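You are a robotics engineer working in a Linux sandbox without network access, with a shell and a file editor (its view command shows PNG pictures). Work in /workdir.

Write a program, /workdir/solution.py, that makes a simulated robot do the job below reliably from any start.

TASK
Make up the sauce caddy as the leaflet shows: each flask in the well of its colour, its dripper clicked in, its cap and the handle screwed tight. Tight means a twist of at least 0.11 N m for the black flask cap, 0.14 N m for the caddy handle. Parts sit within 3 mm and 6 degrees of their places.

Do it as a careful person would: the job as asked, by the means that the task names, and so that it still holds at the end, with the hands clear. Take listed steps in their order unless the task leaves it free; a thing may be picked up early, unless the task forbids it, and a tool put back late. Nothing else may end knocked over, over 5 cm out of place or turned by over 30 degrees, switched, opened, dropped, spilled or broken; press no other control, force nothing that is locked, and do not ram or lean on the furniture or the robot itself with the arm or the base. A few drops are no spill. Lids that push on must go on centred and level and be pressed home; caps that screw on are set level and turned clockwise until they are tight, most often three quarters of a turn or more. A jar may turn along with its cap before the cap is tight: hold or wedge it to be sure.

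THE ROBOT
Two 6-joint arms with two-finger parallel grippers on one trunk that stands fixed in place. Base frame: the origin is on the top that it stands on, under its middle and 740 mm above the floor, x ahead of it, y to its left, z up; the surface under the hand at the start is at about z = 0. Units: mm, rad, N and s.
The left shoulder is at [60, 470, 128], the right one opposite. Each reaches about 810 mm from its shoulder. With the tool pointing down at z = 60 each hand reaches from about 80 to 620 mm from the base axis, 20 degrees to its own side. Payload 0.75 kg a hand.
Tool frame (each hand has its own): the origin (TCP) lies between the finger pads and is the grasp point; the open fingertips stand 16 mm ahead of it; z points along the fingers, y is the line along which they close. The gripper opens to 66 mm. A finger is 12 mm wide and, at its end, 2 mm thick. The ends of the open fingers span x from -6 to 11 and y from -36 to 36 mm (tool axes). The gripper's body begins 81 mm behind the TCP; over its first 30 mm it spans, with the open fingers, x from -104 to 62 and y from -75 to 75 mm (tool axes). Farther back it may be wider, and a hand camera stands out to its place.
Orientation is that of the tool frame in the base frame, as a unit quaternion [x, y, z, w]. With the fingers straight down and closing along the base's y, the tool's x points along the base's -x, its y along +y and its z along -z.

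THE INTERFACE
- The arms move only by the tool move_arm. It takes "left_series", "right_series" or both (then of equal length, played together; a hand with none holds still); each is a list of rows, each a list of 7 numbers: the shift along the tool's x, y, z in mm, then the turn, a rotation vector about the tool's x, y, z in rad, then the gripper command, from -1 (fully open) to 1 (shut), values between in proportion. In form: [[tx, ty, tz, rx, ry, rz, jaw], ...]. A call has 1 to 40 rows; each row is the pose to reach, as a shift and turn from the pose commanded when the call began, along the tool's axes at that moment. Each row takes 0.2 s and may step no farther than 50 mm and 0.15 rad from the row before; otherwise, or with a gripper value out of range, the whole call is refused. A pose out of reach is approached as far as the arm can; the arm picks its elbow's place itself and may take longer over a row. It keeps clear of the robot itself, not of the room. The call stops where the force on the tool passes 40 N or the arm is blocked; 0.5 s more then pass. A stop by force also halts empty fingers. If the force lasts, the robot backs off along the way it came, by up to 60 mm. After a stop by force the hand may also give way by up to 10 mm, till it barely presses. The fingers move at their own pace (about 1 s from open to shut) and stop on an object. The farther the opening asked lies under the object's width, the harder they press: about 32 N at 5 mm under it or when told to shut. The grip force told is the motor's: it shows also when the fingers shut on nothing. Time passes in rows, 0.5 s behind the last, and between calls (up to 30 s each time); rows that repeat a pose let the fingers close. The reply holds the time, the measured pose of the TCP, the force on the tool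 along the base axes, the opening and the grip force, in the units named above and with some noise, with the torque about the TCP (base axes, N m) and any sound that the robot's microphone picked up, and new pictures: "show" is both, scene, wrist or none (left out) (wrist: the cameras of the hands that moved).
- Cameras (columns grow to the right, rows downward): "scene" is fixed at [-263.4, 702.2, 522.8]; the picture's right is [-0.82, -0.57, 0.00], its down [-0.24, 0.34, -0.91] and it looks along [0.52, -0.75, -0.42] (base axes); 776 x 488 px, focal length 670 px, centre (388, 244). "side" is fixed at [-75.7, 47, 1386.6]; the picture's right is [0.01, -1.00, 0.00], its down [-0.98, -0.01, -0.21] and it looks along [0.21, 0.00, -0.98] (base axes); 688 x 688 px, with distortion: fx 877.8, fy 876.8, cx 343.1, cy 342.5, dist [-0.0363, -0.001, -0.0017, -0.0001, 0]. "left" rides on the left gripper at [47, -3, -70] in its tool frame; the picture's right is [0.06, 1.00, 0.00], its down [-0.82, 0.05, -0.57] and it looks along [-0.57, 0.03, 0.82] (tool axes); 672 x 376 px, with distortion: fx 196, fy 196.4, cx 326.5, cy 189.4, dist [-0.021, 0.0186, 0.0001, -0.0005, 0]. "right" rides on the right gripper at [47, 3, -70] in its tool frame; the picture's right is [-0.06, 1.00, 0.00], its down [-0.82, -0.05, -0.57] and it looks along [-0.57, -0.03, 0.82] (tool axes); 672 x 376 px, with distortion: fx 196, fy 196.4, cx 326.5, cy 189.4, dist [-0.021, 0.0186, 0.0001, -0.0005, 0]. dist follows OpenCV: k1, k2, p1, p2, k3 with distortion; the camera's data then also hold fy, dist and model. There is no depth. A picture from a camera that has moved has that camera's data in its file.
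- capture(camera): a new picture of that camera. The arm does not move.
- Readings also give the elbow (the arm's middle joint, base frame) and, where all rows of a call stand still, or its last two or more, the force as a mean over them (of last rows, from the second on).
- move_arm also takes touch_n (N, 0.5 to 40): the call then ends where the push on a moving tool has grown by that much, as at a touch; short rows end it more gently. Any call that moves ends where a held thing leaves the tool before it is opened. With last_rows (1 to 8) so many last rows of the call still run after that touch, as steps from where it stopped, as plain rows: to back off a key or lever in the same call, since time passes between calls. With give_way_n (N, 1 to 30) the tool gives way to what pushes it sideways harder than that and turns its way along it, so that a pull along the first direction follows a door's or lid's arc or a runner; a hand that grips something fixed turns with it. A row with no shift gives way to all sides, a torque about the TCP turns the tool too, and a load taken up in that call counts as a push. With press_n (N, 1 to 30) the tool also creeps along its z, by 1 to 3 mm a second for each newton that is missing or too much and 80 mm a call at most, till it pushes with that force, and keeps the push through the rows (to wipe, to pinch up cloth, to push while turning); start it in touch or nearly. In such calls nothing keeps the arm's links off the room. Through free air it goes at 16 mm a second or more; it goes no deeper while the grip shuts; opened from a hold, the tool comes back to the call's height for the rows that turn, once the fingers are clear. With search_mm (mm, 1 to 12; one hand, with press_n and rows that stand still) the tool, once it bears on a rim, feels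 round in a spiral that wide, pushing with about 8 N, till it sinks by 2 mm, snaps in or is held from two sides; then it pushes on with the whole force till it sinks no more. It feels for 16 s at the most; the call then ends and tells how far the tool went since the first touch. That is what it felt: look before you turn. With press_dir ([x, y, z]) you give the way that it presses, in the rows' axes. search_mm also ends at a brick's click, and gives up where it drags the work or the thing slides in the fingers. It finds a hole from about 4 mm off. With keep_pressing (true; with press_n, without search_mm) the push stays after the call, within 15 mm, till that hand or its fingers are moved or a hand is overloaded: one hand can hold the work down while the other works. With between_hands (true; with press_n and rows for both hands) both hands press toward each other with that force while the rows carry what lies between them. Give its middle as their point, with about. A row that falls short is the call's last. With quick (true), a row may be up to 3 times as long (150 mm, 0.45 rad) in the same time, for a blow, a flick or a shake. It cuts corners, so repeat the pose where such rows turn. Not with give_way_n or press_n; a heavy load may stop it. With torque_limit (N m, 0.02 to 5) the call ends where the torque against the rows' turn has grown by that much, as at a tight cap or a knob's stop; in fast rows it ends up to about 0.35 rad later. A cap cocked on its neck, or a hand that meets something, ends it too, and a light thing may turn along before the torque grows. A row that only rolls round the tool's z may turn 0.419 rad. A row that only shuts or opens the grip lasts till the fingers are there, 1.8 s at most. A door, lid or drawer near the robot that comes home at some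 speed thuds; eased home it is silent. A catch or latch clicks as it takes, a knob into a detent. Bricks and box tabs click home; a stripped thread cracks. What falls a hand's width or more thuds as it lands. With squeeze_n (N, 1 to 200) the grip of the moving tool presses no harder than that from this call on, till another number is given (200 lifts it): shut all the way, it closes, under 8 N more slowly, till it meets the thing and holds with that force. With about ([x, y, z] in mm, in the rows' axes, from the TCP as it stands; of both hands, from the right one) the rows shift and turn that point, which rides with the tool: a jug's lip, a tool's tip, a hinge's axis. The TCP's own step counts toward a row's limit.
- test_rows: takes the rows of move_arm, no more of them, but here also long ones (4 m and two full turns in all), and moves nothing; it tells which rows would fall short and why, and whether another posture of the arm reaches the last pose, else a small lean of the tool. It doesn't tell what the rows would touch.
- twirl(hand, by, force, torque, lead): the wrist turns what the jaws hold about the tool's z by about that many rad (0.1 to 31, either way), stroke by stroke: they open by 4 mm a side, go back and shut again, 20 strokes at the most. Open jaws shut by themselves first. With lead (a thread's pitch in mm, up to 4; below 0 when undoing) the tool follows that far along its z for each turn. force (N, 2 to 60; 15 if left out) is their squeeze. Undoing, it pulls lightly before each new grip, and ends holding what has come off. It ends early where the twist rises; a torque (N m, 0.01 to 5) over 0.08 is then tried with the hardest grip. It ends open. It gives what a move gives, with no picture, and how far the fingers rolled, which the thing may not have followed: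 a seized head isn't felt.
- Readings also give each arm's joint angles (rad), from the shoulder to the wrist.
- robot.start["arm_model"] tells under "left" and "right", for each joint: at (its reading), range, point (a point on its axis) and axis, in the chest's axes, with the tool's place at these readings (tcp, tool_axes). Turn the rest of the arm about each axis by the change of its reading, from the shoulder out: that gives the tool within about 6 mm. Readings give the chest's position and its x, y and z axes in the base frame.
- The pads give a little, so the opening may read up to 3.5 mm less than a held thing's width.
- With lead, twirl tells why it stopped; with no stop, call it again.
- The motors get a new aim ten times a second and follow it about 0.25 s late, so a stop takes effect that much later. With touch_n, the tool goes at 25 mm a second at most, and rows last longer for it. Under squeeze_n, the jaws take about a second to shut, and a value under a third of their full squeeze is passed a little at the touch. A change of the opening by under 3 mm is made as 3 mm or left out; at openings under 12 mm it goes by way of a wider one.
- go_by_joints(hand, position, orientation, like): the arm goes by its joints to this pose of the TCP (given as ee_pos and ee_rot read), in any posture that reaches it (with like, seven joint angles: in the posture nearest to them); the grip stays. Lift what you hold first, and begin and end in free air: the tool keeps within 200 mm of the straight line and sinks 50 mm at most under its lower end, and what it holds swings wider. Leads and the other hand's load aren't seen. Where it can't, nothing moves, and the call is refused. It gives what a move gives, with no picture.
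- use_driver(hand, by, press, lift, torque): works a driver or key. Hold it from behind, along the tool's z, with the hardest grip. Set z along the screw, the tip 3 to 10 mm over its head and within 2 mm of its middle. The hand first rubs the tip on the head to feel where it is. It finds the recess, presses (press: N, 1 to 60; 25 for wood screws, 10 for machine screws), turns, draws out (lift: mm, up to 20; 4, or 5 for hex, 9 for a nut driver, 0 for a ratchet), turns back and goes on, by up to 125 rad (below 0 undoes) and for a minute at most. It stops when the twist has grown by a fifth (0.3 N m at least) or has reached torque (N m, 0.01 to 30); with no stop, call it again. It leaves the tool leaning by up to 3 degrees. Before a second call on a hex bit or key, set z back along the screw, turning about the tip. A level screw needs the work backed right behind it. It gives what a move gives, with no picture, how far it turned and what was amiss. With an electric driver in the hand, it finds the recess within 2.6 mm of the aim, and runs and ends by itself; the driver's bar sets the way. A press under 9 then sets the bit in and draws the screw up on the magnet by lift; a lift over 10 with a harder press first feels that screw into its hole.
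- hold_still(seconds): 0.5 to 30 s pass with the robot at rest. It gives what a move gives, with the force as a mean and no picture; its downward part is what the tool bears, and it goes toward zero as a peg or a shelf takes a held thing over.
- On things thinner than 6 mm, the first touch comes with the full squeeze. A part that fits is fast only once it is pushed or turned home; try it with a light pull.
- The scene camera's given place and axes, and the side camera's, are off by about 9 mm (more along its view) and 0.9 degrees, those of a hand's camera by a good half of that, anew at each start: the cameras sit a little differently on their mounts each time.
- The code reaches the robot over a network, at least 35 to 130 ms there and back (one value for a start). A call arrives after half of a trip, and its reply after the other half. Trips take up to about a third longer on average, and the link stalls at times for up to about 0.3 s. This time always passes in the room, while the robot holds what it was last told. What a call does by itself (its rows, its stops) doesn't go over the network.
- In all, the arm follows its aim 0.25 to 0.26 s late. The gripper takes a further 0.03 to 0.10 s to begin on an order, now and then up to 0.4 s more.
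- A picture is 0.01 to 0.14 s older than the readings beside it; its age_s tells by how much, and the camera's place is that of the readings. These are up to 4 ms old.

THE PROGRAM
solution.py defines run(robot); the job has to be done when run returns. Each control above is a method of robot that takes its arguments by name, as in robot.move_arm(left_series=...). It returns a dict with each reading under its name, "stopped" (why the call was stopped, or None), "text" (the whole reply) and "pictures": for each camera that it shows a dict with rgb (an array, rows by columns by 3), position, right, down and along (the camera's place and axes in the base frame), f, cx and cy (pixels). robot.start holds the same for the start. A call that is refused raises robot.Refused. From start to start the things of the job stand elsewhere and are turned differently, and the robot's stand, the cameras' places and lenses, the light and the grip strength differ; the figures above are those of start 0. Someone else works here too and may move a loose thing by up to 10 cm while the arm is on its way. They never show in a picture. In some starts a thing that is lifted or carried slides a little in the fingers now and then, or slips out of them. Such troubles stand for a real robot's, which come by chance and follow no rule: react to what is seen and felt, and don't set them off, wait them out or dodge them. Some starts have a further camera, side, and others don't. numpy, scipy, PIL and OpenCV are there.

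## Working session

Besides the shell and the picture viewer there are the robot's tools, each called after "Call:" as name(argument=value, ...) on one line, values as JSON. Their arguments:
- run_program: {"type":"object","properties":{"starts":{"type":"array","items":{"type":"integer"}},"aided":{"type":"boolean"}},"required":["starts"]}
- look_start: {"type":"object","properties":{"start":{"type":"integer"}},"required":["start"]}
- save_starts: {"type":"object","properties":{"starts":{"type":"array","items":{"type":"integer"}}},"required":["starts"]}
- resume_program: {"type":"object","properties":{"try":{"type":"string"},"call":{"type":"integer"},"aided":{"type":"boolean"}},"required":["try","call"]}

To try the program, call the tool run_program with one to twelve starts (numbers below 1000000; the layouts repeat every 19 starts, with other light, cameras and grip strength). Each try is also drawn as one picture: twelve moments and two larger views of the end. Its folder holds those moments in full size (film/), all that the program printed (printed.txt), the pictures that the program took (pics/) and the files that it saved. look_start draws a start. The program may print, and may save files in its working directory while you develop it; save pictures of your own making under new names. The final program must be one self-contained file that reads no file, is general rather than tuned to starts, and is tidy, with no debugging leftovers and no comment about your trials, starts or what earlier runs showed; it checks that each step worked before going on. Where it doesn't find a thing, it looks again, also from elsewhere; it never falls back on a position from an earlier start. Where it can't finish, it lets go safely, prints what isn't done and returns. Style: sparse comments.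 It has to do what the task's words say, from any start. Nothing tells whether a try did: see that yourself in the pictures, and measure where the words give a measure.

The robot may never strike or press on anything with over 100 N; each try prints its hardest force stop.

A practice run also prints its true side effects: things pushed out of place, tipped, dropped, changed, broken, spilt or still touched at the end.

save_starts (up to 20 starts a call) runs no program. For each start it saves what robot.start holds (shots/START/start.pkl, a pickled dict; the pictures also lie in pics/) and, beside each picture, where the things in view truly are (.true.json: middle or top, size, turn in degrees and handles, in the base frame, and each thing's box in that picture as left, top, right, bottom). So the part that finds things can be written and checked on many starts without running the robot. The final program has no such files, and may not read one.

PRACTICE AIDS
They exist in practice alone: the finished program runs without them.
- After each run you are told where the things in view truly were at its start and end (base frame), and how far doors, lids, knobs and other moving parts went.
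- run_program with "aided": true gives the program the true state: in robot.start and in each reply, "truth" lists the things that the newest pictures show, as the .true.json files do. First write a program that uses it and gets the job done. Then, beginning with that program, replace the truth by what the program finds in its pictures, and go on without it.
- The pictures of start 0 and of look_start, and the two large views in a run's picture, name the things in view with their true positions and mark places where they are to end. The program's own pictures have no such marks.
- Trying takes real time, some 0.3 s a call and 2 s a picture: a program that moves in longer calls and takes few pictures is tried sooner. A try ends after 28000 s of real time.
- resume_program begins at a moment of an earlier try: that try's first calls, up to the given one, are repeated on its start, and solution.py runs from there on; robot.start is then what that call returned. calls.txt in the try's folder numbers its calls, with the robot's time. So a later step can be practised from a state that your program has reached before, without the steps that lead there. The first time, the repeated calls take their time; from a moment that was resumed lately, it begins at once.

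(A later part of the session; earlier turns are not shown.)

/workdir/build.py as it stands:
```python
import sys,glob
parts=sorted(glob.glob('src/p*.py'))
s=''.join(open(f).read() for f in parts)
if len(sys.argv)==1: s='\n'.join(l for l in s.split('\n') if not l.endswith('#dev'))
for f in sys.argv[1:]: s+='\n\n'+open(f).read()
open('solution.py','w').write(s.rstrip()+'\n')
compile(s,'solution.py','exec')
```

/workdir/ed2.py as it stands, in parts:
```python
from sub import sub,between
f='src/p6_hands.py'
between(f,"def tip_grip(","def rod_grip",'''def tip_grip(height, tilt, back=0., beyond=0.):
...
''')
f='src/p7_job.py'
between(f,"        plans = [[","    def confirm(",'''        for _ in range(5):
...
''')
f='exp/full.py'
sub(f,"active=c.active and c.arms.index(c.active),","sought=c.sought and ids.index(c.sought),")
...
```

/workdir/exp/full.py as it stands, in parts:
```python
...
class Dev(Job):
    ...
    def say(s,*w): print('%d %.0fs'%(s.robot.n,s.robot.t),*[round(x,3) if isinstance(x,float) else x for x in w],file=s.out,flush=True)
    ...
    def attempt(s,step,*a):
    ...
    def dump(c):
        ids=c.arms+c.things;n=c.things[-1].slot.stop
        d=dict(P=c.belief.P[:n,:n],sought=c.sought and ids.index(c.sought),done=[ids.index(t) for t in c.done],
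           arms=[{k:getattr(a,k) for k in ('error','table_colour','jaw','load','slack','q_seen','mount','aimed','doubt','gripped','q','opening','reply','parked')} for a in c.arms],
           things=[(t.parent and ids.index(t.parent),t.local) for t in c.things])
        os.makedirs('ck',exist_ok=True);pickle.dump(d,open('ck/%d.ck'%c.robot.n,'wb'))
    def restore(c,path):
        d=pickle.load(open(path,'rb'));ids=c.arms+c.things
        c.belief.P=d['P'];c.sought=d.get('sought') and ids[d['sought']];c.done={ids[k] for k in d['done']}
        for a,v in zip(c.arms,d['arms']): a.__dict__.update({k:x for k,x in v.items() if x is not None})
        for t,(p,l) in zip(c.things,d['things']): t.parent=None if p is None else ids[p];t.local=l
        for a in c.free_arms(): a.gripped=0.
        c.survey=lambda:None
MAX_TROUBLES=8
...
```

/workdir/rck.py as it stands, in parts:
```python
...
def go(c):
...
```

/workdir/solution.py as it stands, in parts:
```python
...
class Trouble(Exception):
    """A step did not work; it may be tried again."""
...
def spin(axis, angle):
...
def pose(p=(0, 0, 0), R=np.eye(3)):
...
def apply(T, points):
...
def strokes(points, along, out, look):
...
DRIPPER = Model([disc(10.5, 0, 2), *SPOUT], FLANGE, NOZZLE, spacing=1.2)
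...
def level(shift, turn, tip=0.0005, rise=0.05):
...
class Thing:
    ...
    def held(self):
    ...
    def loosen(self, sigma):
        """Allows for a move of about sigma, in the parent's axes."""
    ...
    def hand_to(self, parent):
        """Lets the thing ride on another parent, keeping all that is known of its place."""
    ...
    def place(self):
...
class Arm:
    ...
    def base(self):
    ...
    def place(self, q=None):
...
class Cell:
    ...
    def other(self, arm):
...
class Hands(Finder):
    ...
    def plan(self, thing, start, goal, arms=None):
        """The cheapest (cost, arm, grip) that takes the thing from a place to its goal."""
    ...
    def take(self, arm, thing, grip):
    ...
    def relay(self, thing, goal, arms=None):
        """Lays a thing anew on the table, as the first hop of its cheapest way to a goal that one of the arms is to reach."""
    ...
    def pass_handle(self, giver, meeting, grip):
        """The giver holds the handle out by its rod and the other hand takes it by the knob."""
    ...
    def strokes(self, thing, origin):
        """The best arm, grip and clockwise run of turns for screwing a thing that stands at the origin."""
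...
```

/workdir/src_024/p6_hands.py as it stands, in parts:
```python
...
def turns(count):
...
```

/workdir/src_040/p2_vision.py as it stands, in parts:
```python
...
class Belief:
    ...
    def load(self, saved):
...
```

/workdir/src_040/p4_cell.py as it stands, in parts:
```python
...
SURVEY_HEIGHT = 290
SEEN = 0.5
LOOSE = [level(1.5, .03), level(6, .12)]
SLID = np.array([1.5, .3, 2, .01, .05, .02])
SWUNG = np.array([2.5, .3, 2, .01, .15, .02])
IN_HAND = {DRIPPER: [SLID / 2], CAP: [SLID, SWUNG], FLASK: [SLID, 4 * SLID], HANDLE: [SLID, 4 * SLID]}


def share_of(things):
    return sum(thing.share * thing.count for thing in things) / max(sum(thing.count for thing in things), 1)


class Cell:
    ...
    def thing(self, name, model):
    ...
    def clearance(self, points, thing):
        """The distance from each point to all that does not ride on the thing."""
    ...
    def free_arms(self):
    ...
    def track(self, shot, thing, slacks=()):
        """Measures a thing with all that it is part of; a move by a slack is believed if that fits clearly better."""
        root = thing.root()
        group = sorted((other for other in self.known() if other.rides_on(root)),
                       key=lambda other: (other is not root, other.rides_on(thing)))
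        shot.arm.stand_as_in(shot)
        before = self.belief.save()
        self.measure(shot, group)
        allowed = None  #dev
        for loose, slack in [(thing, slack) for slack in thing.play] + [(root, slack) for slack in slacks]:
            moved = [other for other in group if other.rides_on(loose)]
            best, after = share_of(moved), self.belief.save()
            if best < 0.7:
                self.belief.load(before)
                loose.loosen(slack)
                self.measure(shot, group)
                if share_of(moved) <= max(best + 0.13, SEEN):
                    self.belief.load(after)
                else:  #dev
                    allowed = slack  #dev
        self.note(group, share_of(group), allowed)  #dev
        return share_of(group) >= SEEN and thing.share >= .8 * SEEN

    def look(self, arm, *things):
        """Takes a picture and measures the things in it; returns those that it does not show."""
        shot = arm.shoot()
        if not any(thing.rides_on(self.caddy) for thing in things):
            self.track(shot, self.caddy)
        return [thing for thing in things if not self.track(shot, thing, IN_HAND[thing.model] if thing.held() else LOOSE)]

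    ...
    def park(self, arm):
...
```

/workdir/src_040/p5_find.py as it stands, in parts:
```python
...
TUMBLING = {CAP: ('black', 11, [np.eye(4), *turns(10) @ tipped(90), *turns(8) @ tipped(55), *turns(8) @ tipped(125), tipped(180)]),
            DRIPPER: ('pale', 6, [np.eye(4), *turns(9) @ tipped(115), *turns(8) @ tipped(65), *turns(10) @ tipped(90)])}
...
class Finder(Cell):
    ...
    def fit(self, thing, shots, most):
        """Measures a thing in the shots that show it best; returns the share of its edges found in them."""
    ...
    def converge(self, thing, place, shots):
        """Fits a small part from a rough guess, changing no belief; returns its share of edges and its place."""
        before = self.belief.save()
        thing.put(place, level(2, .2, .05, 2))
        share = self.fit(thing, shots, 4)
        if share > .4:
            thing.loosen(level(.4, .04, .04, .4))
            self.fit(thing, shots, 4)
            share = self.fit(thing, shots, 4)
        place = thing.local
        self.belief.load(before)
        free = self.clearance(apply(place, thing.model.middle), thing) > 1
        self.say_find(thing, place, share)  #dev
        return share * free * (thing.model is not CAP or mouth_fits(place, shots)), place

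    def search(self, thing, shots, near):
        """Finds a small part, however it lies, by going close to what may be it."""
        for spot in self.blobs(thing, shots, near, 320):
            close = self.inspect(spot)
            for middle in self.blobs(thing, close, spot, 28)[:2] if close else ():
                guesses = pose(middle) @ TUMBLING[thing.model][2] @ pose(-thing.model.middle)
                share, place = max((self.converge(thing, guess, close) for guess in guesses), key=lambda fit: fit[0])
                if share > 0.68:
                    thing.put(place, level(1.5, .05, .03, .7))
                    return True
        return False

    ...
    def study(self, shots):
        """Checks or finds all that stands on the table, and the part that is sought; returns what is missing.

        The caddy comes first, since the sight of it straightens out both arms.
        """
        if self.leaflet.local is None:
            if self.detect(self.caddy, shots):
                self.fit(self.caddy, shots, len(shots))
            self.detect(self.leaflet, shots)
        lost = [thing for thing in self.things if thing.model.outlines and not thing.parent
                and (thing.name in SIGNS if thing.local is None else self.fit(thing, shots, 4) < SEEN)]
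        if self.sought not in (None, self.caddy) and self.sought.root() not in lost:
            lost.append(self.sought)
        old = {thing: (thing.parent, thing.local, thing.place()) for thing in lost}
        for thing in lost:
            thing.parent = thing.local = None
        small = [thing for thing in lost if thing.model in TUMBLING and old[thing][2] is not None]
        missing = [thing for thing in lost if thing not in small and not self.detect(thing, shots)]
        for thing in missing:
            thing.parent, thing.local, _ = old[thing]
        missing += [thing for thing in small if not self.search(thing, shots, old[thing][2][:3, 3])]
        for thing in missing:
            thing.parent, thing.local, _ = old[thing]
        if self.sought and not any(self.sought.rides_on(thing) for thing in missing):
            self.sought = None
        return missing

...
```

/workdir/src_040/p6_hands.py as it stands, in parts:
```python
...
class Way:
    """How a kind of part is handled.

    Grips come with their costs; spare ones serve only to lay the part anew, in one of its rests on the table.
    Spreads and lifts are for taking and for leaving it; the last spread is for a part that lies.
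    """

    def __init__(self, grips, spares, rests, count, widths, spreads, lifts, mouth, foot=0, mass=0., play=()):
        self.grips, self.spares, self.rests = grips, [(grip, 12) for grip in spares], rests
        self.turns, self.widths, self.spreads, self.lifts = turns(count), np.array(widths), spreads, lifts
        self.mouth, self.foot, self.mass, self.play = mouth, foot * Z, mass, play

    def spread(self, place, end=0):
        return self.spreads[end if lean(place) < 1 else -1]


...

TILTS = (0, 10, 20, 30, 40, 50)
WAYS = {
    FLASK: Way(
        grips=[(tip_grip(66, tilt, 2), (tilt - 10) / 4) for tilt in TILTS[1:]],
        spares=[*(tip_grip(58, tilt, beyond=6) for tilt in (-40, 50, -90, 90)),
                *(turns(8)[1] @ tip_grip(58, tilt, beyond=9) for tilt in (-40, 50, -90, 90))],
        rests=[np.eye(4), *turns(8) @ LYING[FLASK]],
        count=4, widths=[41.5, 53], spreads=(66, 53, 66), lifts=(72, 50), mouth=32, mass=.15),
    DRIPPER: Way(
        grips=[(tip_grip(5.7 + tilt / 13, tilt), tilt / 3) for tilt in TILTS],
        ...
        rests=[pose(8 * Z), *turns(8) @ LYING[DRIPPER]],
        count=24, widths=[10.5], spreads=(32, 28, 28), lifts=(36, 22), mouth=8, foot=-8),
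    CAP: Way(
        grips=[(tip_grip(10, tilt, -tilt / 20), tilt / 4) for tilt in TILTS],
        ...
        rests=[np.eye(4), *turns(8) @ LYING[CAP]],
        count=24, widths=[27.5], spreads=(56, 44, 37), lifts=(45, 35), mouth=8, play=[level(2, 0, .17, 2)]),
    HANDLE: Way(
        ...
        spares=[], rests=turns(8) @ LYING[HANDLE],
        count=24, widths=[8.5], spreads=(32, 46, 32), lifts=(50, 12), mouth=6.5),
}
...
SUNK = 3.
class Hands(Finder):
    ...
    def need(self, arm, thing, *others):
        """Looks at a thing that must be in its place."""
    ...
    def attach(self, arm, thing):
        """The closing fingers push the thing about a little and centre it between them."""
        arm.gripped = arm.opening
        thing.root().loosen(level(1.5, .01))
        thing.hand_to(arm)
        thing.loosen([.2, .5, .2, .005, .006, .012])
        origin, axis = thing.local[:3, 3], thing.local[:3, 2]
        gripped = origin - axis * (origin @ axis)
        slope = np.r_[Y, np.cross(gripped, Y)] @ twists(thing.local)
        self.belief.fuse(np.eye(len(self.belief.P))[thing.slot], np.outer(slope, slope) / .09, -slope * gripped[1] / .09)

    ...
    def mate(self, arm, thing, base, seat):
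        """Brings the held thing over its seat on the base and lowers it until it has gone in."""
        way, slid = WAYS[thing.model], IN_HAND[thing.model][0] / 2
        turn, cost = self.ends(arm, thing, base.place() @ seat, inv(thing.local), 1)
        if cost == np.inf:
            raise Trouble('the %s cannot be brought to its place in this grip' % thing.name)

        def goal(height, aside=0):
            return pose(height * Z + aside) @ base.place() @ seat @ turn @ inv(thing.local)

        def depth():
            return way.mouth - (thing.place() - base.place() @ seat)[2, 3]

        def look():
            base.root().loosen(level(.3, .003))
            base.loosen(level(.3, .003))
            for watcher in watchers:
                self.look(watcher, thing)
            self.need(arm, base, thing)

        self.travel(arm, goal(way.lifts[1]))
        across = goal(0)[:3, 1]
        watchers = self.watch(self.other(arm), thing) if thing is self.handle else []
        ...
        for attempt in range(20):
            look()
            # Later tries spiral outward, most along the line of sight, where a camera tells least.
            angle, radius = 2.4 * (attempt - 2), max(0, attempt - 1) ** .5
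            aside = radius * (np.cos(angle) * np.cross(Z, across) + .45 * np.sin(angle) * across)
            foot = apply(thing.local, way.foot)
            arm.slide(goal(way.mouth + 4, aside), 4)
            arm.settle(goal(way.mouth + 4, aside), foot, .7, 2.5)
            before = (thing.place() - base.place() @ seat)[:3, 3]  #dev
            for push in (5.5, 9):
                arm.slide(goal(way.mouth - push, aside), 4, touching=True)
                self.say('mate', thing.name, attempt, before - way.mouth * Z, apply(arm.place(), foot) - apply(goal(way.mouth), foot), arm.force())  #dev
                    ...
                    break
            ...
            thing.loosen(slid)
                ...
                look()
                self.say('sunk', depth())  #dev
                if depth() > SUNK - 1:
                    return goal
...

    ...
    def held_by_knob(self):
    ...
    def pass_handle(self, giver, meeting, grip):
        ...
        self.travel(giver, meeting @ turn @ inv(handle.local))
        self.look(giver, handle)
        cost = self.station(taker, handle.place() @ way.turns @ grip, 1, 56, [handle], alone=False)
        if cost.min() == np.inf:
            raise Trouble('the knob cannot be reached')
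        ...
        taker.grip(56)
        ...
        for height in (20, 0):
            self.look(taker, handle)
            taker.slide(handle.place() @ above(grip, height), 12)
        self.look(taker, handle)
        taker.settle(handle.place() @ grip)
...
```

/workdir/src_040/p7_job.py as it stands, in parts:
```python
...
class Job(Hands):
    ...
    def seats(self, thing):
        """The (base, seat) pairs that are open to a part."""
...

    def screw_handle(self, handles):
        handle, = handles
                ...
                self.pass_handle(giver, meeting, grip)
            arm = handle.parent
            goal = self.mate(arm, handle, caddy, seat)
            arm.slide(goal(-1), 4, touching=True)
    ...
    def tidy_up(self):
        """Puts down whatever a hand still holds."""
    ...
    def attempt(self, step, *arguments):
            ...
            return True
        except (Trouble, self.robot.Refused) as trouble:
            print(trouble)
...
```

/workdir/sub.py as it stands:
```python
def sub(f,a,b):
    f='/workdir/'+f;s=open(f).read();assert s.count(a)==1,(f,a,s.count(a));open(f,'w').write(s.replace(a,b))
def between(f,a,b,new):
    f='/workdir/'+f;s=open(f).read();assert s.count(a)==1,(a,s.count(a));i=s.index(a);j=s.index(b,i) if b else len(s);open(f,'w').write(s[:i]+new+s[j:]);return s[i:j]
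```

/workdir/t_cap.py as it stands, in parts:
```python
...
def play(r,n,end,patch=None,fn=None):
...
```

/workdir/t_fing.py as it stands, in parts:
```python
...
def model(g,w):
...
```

```bash
cd /workdir && ls runs/040_start123/ck | sort -n | tr '\n' ' '; awk '$1>=484 && $1<=720' runs/040_start123/say.txt | grep -E " OK | fetch|TROUBLE|find.* 0\.[789]" | cut -c1-160 | head -40; cat > tmp.py <<'EOF'
import pickle,numpy as np,sys
np.set_printoptions(precision=1,suppress=True)
for n in sys.argv[2:]:
    d=pickle.load(open('runs/%s/ck/%s.ck'%(sys.argv[1],n),'rb'))
    print(n,[(p,l[:3,3]) for p,l in d['things'][11:15]])
EOF
python tmp.py 040_start123 484 $(ls runs/040_start123/ck | sort -n | sed 's/.ck//' | awk '$1>484' | head -2)
```

```text
30.ck 57.ck 84.ck 115.ck 140.ck 196.ck 231.ck 266.ck 294.ck 400.ck 484.ck 516.ck 635.ck 715.ck 748.ck 782.ck 816.ck 850.ck 884.ck 918.ck 952.ck 484 899s TROUBLE screw_cap the cap is not where it was < screw_cap:1686 screw:1606 need:1306
516 957s    find cap [ 504. -112.] 0.91
516 957s    find cap [ 507. -110.] 0.85
516 957s    find cap [ 507. -110.] 0.86
516 957s OK take_stock
516 957s fetch cap yellow flask 9.093 ('right', np.float64(30.0))
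635 1190s OK screw_cap
635 1190s fetch cap brown flask 7.315 ('right', np.float64(20.0))
715 1352s OK screw_cap
715 1352s fetch cap green flask inf None
715 1352s TROUBLE screw_cap the cap is out of reach < screw_cap:1681 fetch:1646 relay:1473
484 [(5, array([  0.4,   0.1, 111. ])), (7, array([  0.,  -0., 111.])), (None, array([ 495. , -293.9,    0. ])), (None, array([ 505.4, -110.9,   -0. ]))]
516 [(5, array([  0.4,   0.1, 111. ])), (None, array([513.6, -92.5, -12.1])), (None, array([ 495. , -293.8,    0. ])), (None, array([ 505.5, -110.8,   -0. ]))]
635 [(5, array([  0.6,   0.3, 110.8])), (None, array([513.6, -92.5, -12.1])), (None, array([ 494.9, -293.7,    0. ])), (6, array([  0.1,  -0.1, 111.1]))]
```

```bash
cd /workdir && for r in 117 130 132 114; do echo == $r; n=$(grep -n "mate handle" runs/040_start$r/say.txt | head -1 | cut -d: -f1); m=$(grep -n "confirm handle" runs/040_start$r/say.txt | head -1 | cut -d: -f1); sed -n "$((n-9)),$((m))p" runs/040_start$r/say.txt | grep -v "miss\|caddy n" | sed -E 's/ +/ /g; s/look [0-9.]+ handle//' | cut -c1-130 | awk '{if ($3=="mate"||$3=="sunk"||$3=="confirm") print "\n" $0; else printf "%s ; ", $0}' | grep -v '^$'; done
```

```text
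== 117
612 1068s  n169 0.63 su1 [-0.9 -0.7 0.1] ; 614 1070s  n140 0.75 su1 [ 0. -0.4 -0.1] ; 615 1070s  n167 0.61 su1 [-0.2 0.1 0. ] ; 
619 1079s mate handle 0 [-0.15 -0.51 4.67] [ 1.59 -1.85 -0.4 ] [ 1.5 -8. 7.5]
621 1080s  n145 0.76 su1 [ 0.2 0.8 -0.1] ; 622 1080s  n170 0.55 su1 [ 0.3 -0. -0. ] ; 
625 1087s mate handle 1 [-0.35 -0.23 4.95] [ 0.67 -1.31 -0.73] [ 2.1 -9. 5.4]
627 1089s  n142 0.80 su1 [0.1 0.9 0.1] ; 628 1089s look 0.67 SLACK 1.5 handle n173 0.67 su1 [0.5 3.1 1.1] ; 
630 1093s mate handle 2 [-0.88 0.76 3.78] [-0.45 -0.42 0.42] [ 1. -5.5 4. ]
632 1095s  n142 0.76 su1 [-0.6 -2.5 -0.7] ; 633 1095s  n175 0.62 su2 [1.1 0.6 0. ] ; 
641 1114s mate handle 3 [-0.02 -1.3 4.53] [-0.27 -0.22 -7.28] [ 0.3 -4. 2.5]
642 1114s  n133 0.81 su1 [-0.4 -0.5 -0.9] ; 643 1114s look 0.66 SLACK 6.0 handle n151 0.66 su4 [-3.1 -7.7 8.9] ; 
643 1114s sunk -1.01
645 1116s  n137 0.71 su17 [ 0.6 4.4 -2. ] ; 646 1116s  n153 0.63 su1 [-0.3 -0.2 0.3] ; 
648 1119s mate handle 4 [-0.99 -0.29 5.7 ] [ 0.57 -8.8 4.68] [ 1.9 -4.6 15.8]
650 1121s  n141 0.77 su6 [ 1.2 4.8 -1.7] ; 651 1121s  n165 0.47 su4 [1.2 0.8 0.4] ; 
656 1133s mate handle 5 [0.17 1.11 3.92] [ 1.33 -1.42 -0.93] [ 2.3 -7.9 6.8]
658 1135s  n140 0.78 su2 [0.5 2.5 0.2] ; 659 1135s  n168 0.40 su5 [2.2 1.3 0.3] ; 
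664 1146s mate handle 6 [ 0.21 -2. 1.99] [ 1.41 -5.97 -0.97] [ 1.4 -6.8 9.8]
666 1148s  n141 0.81 su2 [ 0.9 3.9 -0.3] ; 667 1148s  n175 0.43 su8 [2.8 1.8 0.4] ; 
671 1156s mate handle 7 [-1.48 1.59 5.24] [ 0.25 -1.73 -1.5 ] [ 0.2 -3.4 8. ]
673 1158s  n136 0.77 su2 [ 0.8 3.9 -0.1] ; 674 1158s  n180 0.45 su5 [3.2 1.7 0.2] ; 
677 1165s mate handle 8 [ 1.18 -0.44 4.05] [ 2.73 -4.36 -2. ] [ 1.7 -2.6 6. ]
679 1167s  n142 0.81 su2 [0.4 3.9 0.6] ; 680 1167s  n192 0.51 su12 [5. 2.7 0.3] ; 
683 1174s mate handle 9 [-0.15 -1.42 5.51] [-1.38 -1.99 -5.37] [-0.2 0.3 1.9]
684 1174s  n136 0.81 su0 [-0.3 -1. 0.5] ; 685 1174s  n183 0.55 su3 [0.4 0.3 0. ] ; 
685 1174s sunk 4.385
689 1179s confirm handle [-0.07 -0.04 0.29] 0.213
== 130
632 1170s  n179 0.59 su4 [0.8 0.3 0.6] ; 634 1172s  n142 0.86 su2 [ 0.2 -0.5 0. ] ; 635 1172s  n181 0.63 su0 [-0. 0. 0.2] ; 
640 1184s mate handle 0 [0.03 0.46 6.15] [ 0.18 0.2 -5.85] [5.2 8.4 1.8]
641 1184s  n148 0.82 su2 [-0.6 -0. -1.5] ; 642 1184s look 0.72 SLACK 6.0 handle n159 0.72 su3 [2. 2.1 7.8] ; 
642 1184s sunk -0.706
644 1186s  n150 0.76 su19 [-0. -0.3 -4.1] ; 645 1186s  n168 0.63 su10 [-0.2 0.2 0.7] ; 
647 1190s mate handle 1 [-0.33 0.17 5.91] [2.64 4.85 1.98] [2. 4.1 9.6]
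649 1192s  n152 0.86 su12 [ 4.3 -3.9 -2.3] ; 650 1192s  n179 0.71 su5 [ 0.4 -0.1 0.7] ; 
654 1202s mate handle 2 [-0.23 -0.75 4.36] [0.62 0.16 0.15] [6.3 9.1 6.8]
656 1204s  n143 0.86 su0 [ 0.5 -0.6 -0.5] ; 657 1204s look 0.82 SLACK 6.0 handle n168 0.82 su1 [-13.2 12.1 3.9] ; 
663 1218s mate handle 3 [0.3 1.59 2.26] [1.17 3.67 1.94] [ 6.8 10.3 8.1]
665 1220s  n128 0.83 su20 [ 11.4 -12.6 -2.4] ; 666 1220s look 0.79 SLACK 6.0 handle n155 0.79 su1 [-12.2 14.6 4.7] ; 
670 1230s mate handle 4 [-0.01 -0.89 5.33] [2. 1.91 1.58] [ 7.7 10.4 9.1]
672 1231s look 0.82 SLACK 1.5 handle n126 0.82 su9 [ 15.2 -16.3 -3.5] ; 673 1231s look 0.64 SLACK 1.5 handle n181 0.64 su3 [0.5 2.3 3.3] ; 
679 1246s mate handle 5 [-1.37 -0.83 3.87] [-0.03 1.63 -0.01] [5.5 8.3 6.7]
681 1248s  n142 0.87 su1 [ 3.1 -3.3 0. ] ; 682 1248s  n187 0.73 su0 [0. 0.2 0.2] ; 
685 1255s mate handle 6 [1.48 1.18 3.09] [3.26 3.97 0.54] [6. 7.5 7.1]
687 1257s  n151 0.90 su1 [ 1.6 -1.4 -0.9] ; 688 1257s  n184 0.73 su5 [-2. -0. 0.5] ; 
693 1269s mate handle 7 [-0.37 -1.85 5.28] [ 0.47 -1.6 -4.53] [5.5 8.8 1.6]
694 1269s  n148 0.81 su1 [ 0.4 0.1 -0.8] ; 695 1269s  n180 0.66 su2 [-0.5 0.1 0.5] ; 
695 1269s sunk 4.927
699 1274s confirm handle [-0.04 -0.12 -0.07] 0.038
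== 132
624 1162s  n153 0.86 su2 [-0.5 -0.1 -1.6] ; 625 1162s  n166 0.73 su2 [ 0.5 -0.3 0.5] ; 627 1164s  n148 0.82 su1 [ 0.1 -0. -0.2] ; 628 1164s  n166 0.75 su0 [ 0. -0.1 0.1] ; 
630 1168s mate handle 0 [ 0.16 -0.51 6.04] [ 0.24 -0.68 -3.49] [ 0.9 -1.4 2.8]
631 1168s  n147 0.86 su1 [ 0.5 0.2 -0.6] ; 632 1168s look 0.86 SLACK 6.0 handle n163 0.86 su0 [-2.3 0. 2.9] ; 
632 1168s sunk 1.186
634 1171s  n151 0.83 su4 [-0.1 -0.1 -2.7] ; 635 1171s  n168 0.68 su0 [-0. 0. 0.1] ; 
643 1190s mate handle 1 [-1.07 -1.01 2.98] [-0.53 -1.66 -6.06] [ 6.6 -10.5 2.8]
644 1190s  n146 0.83 su1 [-0.6 -0.2 -1.1] ; 645 1190s look 0.79 SLACK 1.5 handle n161 0.79 su2 [1.1 0.4 2.3] ; 
645 1190s sunk 4.933
649 1195s confirm handle [-0.02 0.04 1.29] 0.242
== 114
588 1076s  n142 0.90 su1 [ 1.4 1.8 -0. ] ; 589 1076s  n190 0.64 su2 [0.5 0.7 0.3] ; 591 1077s  n144 0.85 su1 [ 0. -0.6 -0.1] ; 592 1077s  n190 0.63 su0 [0.1 0. 0.1] ; 
594 1081s mate handle 0 [0.42 0.15 4.64] [ 0.83 -1.6 0.09] [ 1.6 -2.4 7.7]
596 1083s  n149 0.78 su0 [0.7 0.7 0.3] ; 597 1083s  n191 0.63 su1 [-0.9 -0.7 0.1] ; 
605 1102s mate handle 1 [-1.41 -0.84 4.08] [-0.72 -2.23 0.52] [ 3.6 -7.1 5.8]
607 1104s  n141 0.87 su1 [ 1.4 3. -0.3] ; 608 1104s  n199 0.65 su0 [0.3 0.3 0.1] ; 
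615 1120s mate handle 2 [-0.65 0.96 5.76] [-0.11 0.47 -6.7 ] [ 3.8 -10.6 -0.2]
616 1120s  n134 0.82 su1 [-1.4 -1.2 -0.6] ; 617 1120s  n191 0.55 su3 [1.2 0.7 0.3] ; 
617 1120s sunk 7.017
621 1124s confirm handle [-0.06 0.24 0.47] 0.29
```

```bash
cd /workdir && export OMP_NUM_THREADS=1 OPENBLAS_NUM_THREADS=1 && python ov.py c=240,0,420,250,2,4 040_start130 635 641 642 657 040_start117 615 642 643 659 | cut -c1-200
```

```text
040_start130 635 handle [310.84 -49.42 137.42] lean 0.6 share 0.63 [([315.0, -47.0, 138.0], 1)]
040_start130 641 handle [312.93 -47.97 119.08] lean 0.0 share 0.82 [([317.0, -46.0, 121.0], 0)]
040_start130 642 handle [311.61 -52.1  127.08] lean 2.8 share 0.72 [([317.0, -46.0, 121.0], 0)]
040_start130 657 handle [313.79 -44.78 141.  ] lean 7.2 share 0.82 [([314.0, -47.0, 138.0], 1)]
040_start117 615 handle [203.88  48.55 135.85] lean 0.3 share 0.61 [([211.0, 48.0, 136.0], 1)]
040_start117 642 handle [204.63  47.34 117.79] lean 0.2 share 0.81 [([211.0, 47.0, 120.0], 0)]
040_start117 643 handle [205.35  46.54 126.6 ] lean 5.2 share 0.66 [([211.0, 47.0, 120.0], 0)]
040_start117 659 handle [204.89  49.11 136.6 ] lean 0.6 share 0.40 [([212.0, 50.0, 138.0], 3)]
```

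View /tmp/m.png

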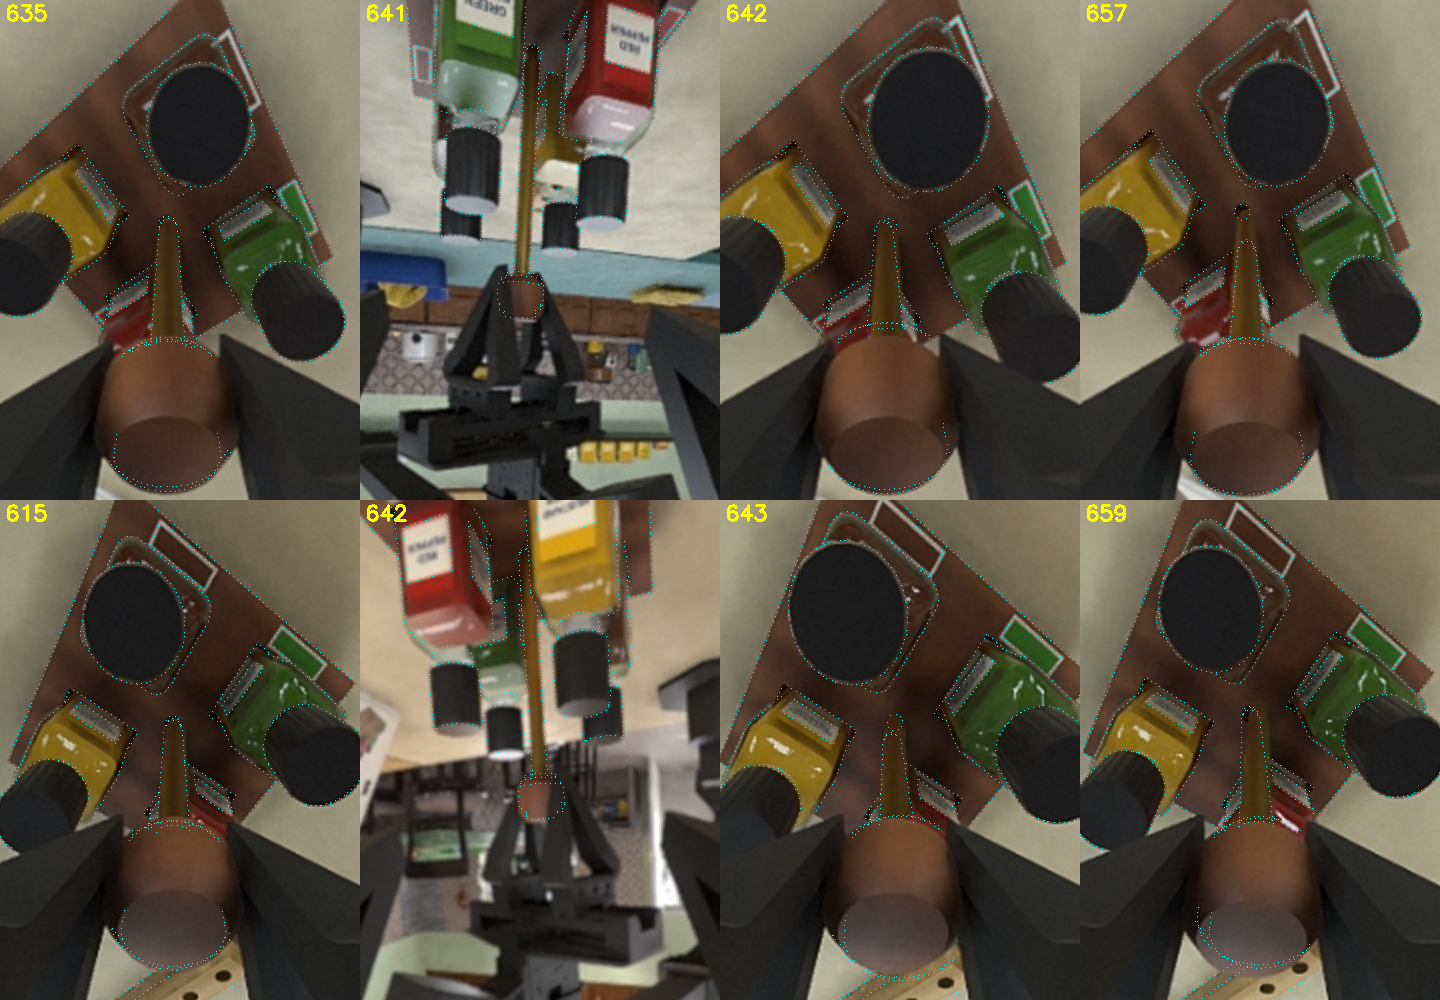

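```bash
cd /workdir && cat > ed1.py <<'EOF'
from sub import *
f='src/p4_cell.py'
between(f,"SLID = np.array","\n\ndef share_of","SEATED = level(1, .02, .01, 1.5)\n")
sub(f,"""        for loose, slack in [(thing, slack) for slack in thing.play] + [(root, slack) for slack in slacks]:
""","""        plays = thing.play if thing is root else [SEATED, *thing.play]
        for loose, slack in [(thing, slack) for slack in plays] + [(root, slack) for slack in slacks]:
""")
sub(f,"self.track(shot, thing, IN_HAND[thing.model] if thing.held() else LOOSE)","self.track(shot, thing, () if thing.held() else LOOSE)")
f='src/p6_hands.py'
between(f,"    Spreads and lifts are","    def spread(",'''    Spreads and lifts are for taking and for leaving it; the last spread is for a part that lies.
    Slides are the moves that it may make in the fingers, play those on its seat.
    """

    def __init__(self, grips, spares, rests, count, widths, spreads, lifts, mouth, slides, play=(), foot=0, mass=0.):
        self.grips, self.spares, self.rests = grips, [(grip, 12) for grip in spares], rests
        self.turns, self.widths, self.spreads, self.lifts = turns(count), np.array(widths), spreads, lifts
        self.mouth, self.slides, self.play, self.foot, self.mass = mouth, slides, play, foot * Z, mass

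''')
sub(f,"TILTS = (0,","""SLID = np.array([1.5, .3, 2, .01, .05, .02])
SWUNG = np.array([2.5, .3, 2, .01, .15, .02])
ROLLED = np.array([1.5, .3, 1.2, .05, .07, .02])
TILTS = (0,""")
sub(f,"lifts=(72, 50), mouth=32, mass=.15),","lifts=(72, 50), mouth=32,\n        slides=[SLID, 4 * SLID], mass=.15),")
sub(f,"lifts=(36, 22), mouth=8, foot=-8),","lifts=(36, 22), mouth=8, slides=[SLID / 2], foot=-8),")
sub(f,"mouth=8, play=[level(2, 0, .17, 2)]),","mouth=8,\n        slides=[SLID, SWUNG], play=[level(2, 0, .17, 2)]),")
sub(f,"lifts=(50, 12), mouth=6.5),","lifts=(50, 12), mouth=6.5, slides=[SLID, 4 * SLID]),")
sub(f,"""        thing.hand_to(arm)
""","""        thing.hand_to(arm)
        thing.play = [ROLLED] if thing is self.handle and self.held_by_knob() else WAYS[thing.model].slides
""")
sub(f,"way, slid = WAYS[thing.model], IN_HAND[thing.model][0] / 2","way, slid = WAYS[thing.model], thing.play[0] / 2")
sub(f,"""            for watcher in watchers:
                self.look(watcher, thing)
            self.need(arm, base, thing)
""","""            self.need(arm, base, thing)
            for watcher in watchers:
                self.look(watcher, thing)
""")
sub(f,"""        def depth():
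            return way.mouth - (thing.place() - base.place() @ seat)[2, 3]
""","""        def offset():
            return (thing.place() - base.place() @ seat)[:3, 3]

        def depth():
            return way.mouth - offset()[2]
""")
sub(f,"before = (thing.place() - base.place() @ seat)[:3, 3]  #dev","before = offset()  #dev")
sub(f,"self.say('sunk', depth())","self.say('sunk', depth(), offset())")
sub(f,"if depth() > SUNK - 1:","if depth() > SUNK - 1 and norm(offset()[:2]) < 6:")
sub(f,"""        self.look(giver, handle)
        self.look(taker, handle)
        self.park(giver)""","""        self.look(taker, handle)
        self.look(giver, handle)
        self.park(giver)""")
f='src/p5_find.py'
sub(f,"""        place = thing.local
        self.belief.load(before)
        free = self.clearance(apply(place, thing.model.middle), thing) > 1
""","""        place, middle = thing.local, apply(thing.local, thing.model.middle)
        self.belief.load(before)
        free = min(middle[2], self.clearance(middle, thing)) > TUMBLING[thing.model][1] - 5
""")
sub(f,"""            lost.append(self.sought)
""","""            self.sought.loosen(SEATED)
            if self.sought.model is DRIPPER or self.fit(self.sought, shots, 4) < SURE:
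                lost.append(self.sought)
""")
sub(f,"if share > 0.68:","if share > SURE:")
f='src/p4_cell.py'
sub(f,"SEEN = 0.5\n","SEEN, SURE = 0.5, 0.7\n")
sub(f,"if best < 0.7:","if best < SURE:")
f='exp/full.py'
sub(f,"t.local) for t in c.things])","t.local) for t in c.things],play=[t.play for t in c.things])")
sub(f,"        for a in c.free_arms(): a.gripped=0.\n","        for t,p in zip(c.things,d.get('play',[])): t.play=p\n        for a in c.free_arms(): a.gripped=0.\n")
EOF
python ed1.py && python build.py exp/full.py && grep -n "IN_HAND" solution.py; sed -n '/^SURVEY_HEIGHT/,/^class Cell/p' solution.py;  export OMP_NUM_THREADS=1 OPENBLAS_NUM_THREADS=1; cat > tmp.py <<'EOF'
from rck import *
g,c,L=load('040_start123',484);c.robot.stop=516
try: c.attempt(c.take_stock)
except SystemExit: print('ran out')
print([(t.parent and t.parent.name,t.local[:3,3]) for t in c.caps],c.robot.n)
del L,c
g,c,L=load('040_start123',400);c.robot.stop=485;go(c)
EOF
python tmp.py; grep -v "miss\|turn" /tmp/rp/say.txt | tail -7 | sed -E 's/\| (red|yellow|green|brown|drippe)[^|]*//g' | cut -c1-200
```

```text
SURVEY_HEIGHT = 290
SEEN, SURE = 0.5, 0.7
LOOSE = [level(1.5, .03), level(6, .12)]
SEATED = level(1, .02, .01, 1.5)


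def share_of(things):
    return sum(thing.share * thing.count for thing in things) / max(sum(thing.count for thing in things), 1)


class Cell:
[('red flask', array([  0.35,   0.13, 111.  ])), ('green flask', array([  0.59,   0.4 , 110.9 ])), (None, array([ 495.04, -293.83,    0.  ])), (None, array([ 505.47, -110.89,   -0.  ]))] 506
484 'right'
473 885s       look 0.87 caddy n227 0.81 su1 [-0.   0.1 -0.2] | cap n141 0.92 su1 [0.  0.  0.1] | cap n120 1.00 su1 [-0.1  0.   0.2]
481 897s  stroke 100 0.32 0.09 [ -0.17  -0.35 111.62]
483 899s       look 0.83 caddy n250 0.86 su1 [ 0.5  0.2 -0.5] | cap n10 1.00 su0 [ 0. -0. -0.] | cap n94 0.82 su3 [0.2 0.  0.2]
483 899s screwed [ -0.07  -0.2  111.78] 0.448
483 899s OK screw_cap
483 899s fetch cap yellow flask 9.089 ('right', np.float64(30.0))
484 899s TROUBLE screw_cap 'right' < screw_cap:1692 fetch:1655 take:1320 need:1311 look:854 shoot:634
```

```bash
cd /workdir && cat > ed1.py <<'EOF'
from sub import *
f='src/p7_job.py'
between(f,"    def screw_handle(","            arm = handle.parent\n",'''    def fetch_handle(self, origin):
        """Gets the handle's knob into the hand that is to screw it in at the origin."""
        handle = self.handle
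        arm, knob_grip, _ = self.strokes(handle, origin)
        giver = self.other(arm)
        meeting = pose((280, 0, 310), spin(0, -arm.side * np.pi / 4)) @ pose((0, 0, -160))
        if handle.parent is arm:
            self.tidy_up()
        if not handle.held():
            if self.plan(handle, handle.place(), meeting, [giver])[0] > 20:
                self.relay(handle, meeting, [giver])
            grip = self.plan(handle, handle.place(), meeting, [giver])[2]
            if grip is None:
                raise Trouble('there is no grip that gets the handle to the other hand')
            self.take(giver, handle, grip)
        self.pass_handle(giver, meeting, knob_grip)

    def screw_handle(self, handles):
        handle, = handles
        (caddy, seat), = self.seats(handle)
        if handle.parent is not caddy:
            if not self.held_by_knob():
                self.fetch_handle(apply(caddy.place(), seat[:3, 3]))
''')
sub(f,"except (Trouble, self.robot.Refused) as trouble:","except (Trouble, self.robot.Refused, np.linalg.LinAlgError) as trouble:")
EOF
python ed1.py && python build.py exp/full.py && sed -n '/def fetch_handle/,/def take_stock/p' solution.py && rm -rf runs/038_*/log runs/040_start{114,116,119,122,128}/log
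```

```text
    def fetch_handle(self, origin):
        """Gets the handle's knob into the hand that is to screw it in at the origin."""
        handle = self.handle
        arm, knob_grip, _ = self.strokes(handle, origin)
        giver = self.other(arm)
        meeting = pose((280, 0, 310), spin(0, -arm.side * np.pi / 4)) @ pose((0, 0, -160))
        if handle.parent is arm:
            self.tidy_up()
        if not handle.held():
            if self.plan(handle, handle.place(), meeting, [giver])[0] > 20:
                self.relay(handle, meeting, [giver])
            grip = self.plan(handle, handle.place(), meeting, [giver])[2]
            if grip is None:
                raise Trouble('there is no grip that gets the handle to the other hand')
            self.take(giver, handle, grip)
        self.pass_handle(giver, meeting, knob_grip)

    def screw_handle(self, handles):
        handle, = handles
        (caddy, seat), = self.seats(handle)
        if handle.parent is not caddy:
            if not self.held_by_knob():
                self.fetch_handle(apply(caddy.place(), seat[:3, 3]))
            arm = handle.parent
            goal = self.mate(arm, handle, caddy, seat)
            arm.slide(goal(-1), 4, touching=True)
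            self.release(arm, handle, caddy, seat)
            handle.loosen(level(0, 0, .03, .5))
            self.confirm(arm, handle, seat, 4)
        self.screw(handle)
        self.done.add(handle)

    def take_stock(self):
```

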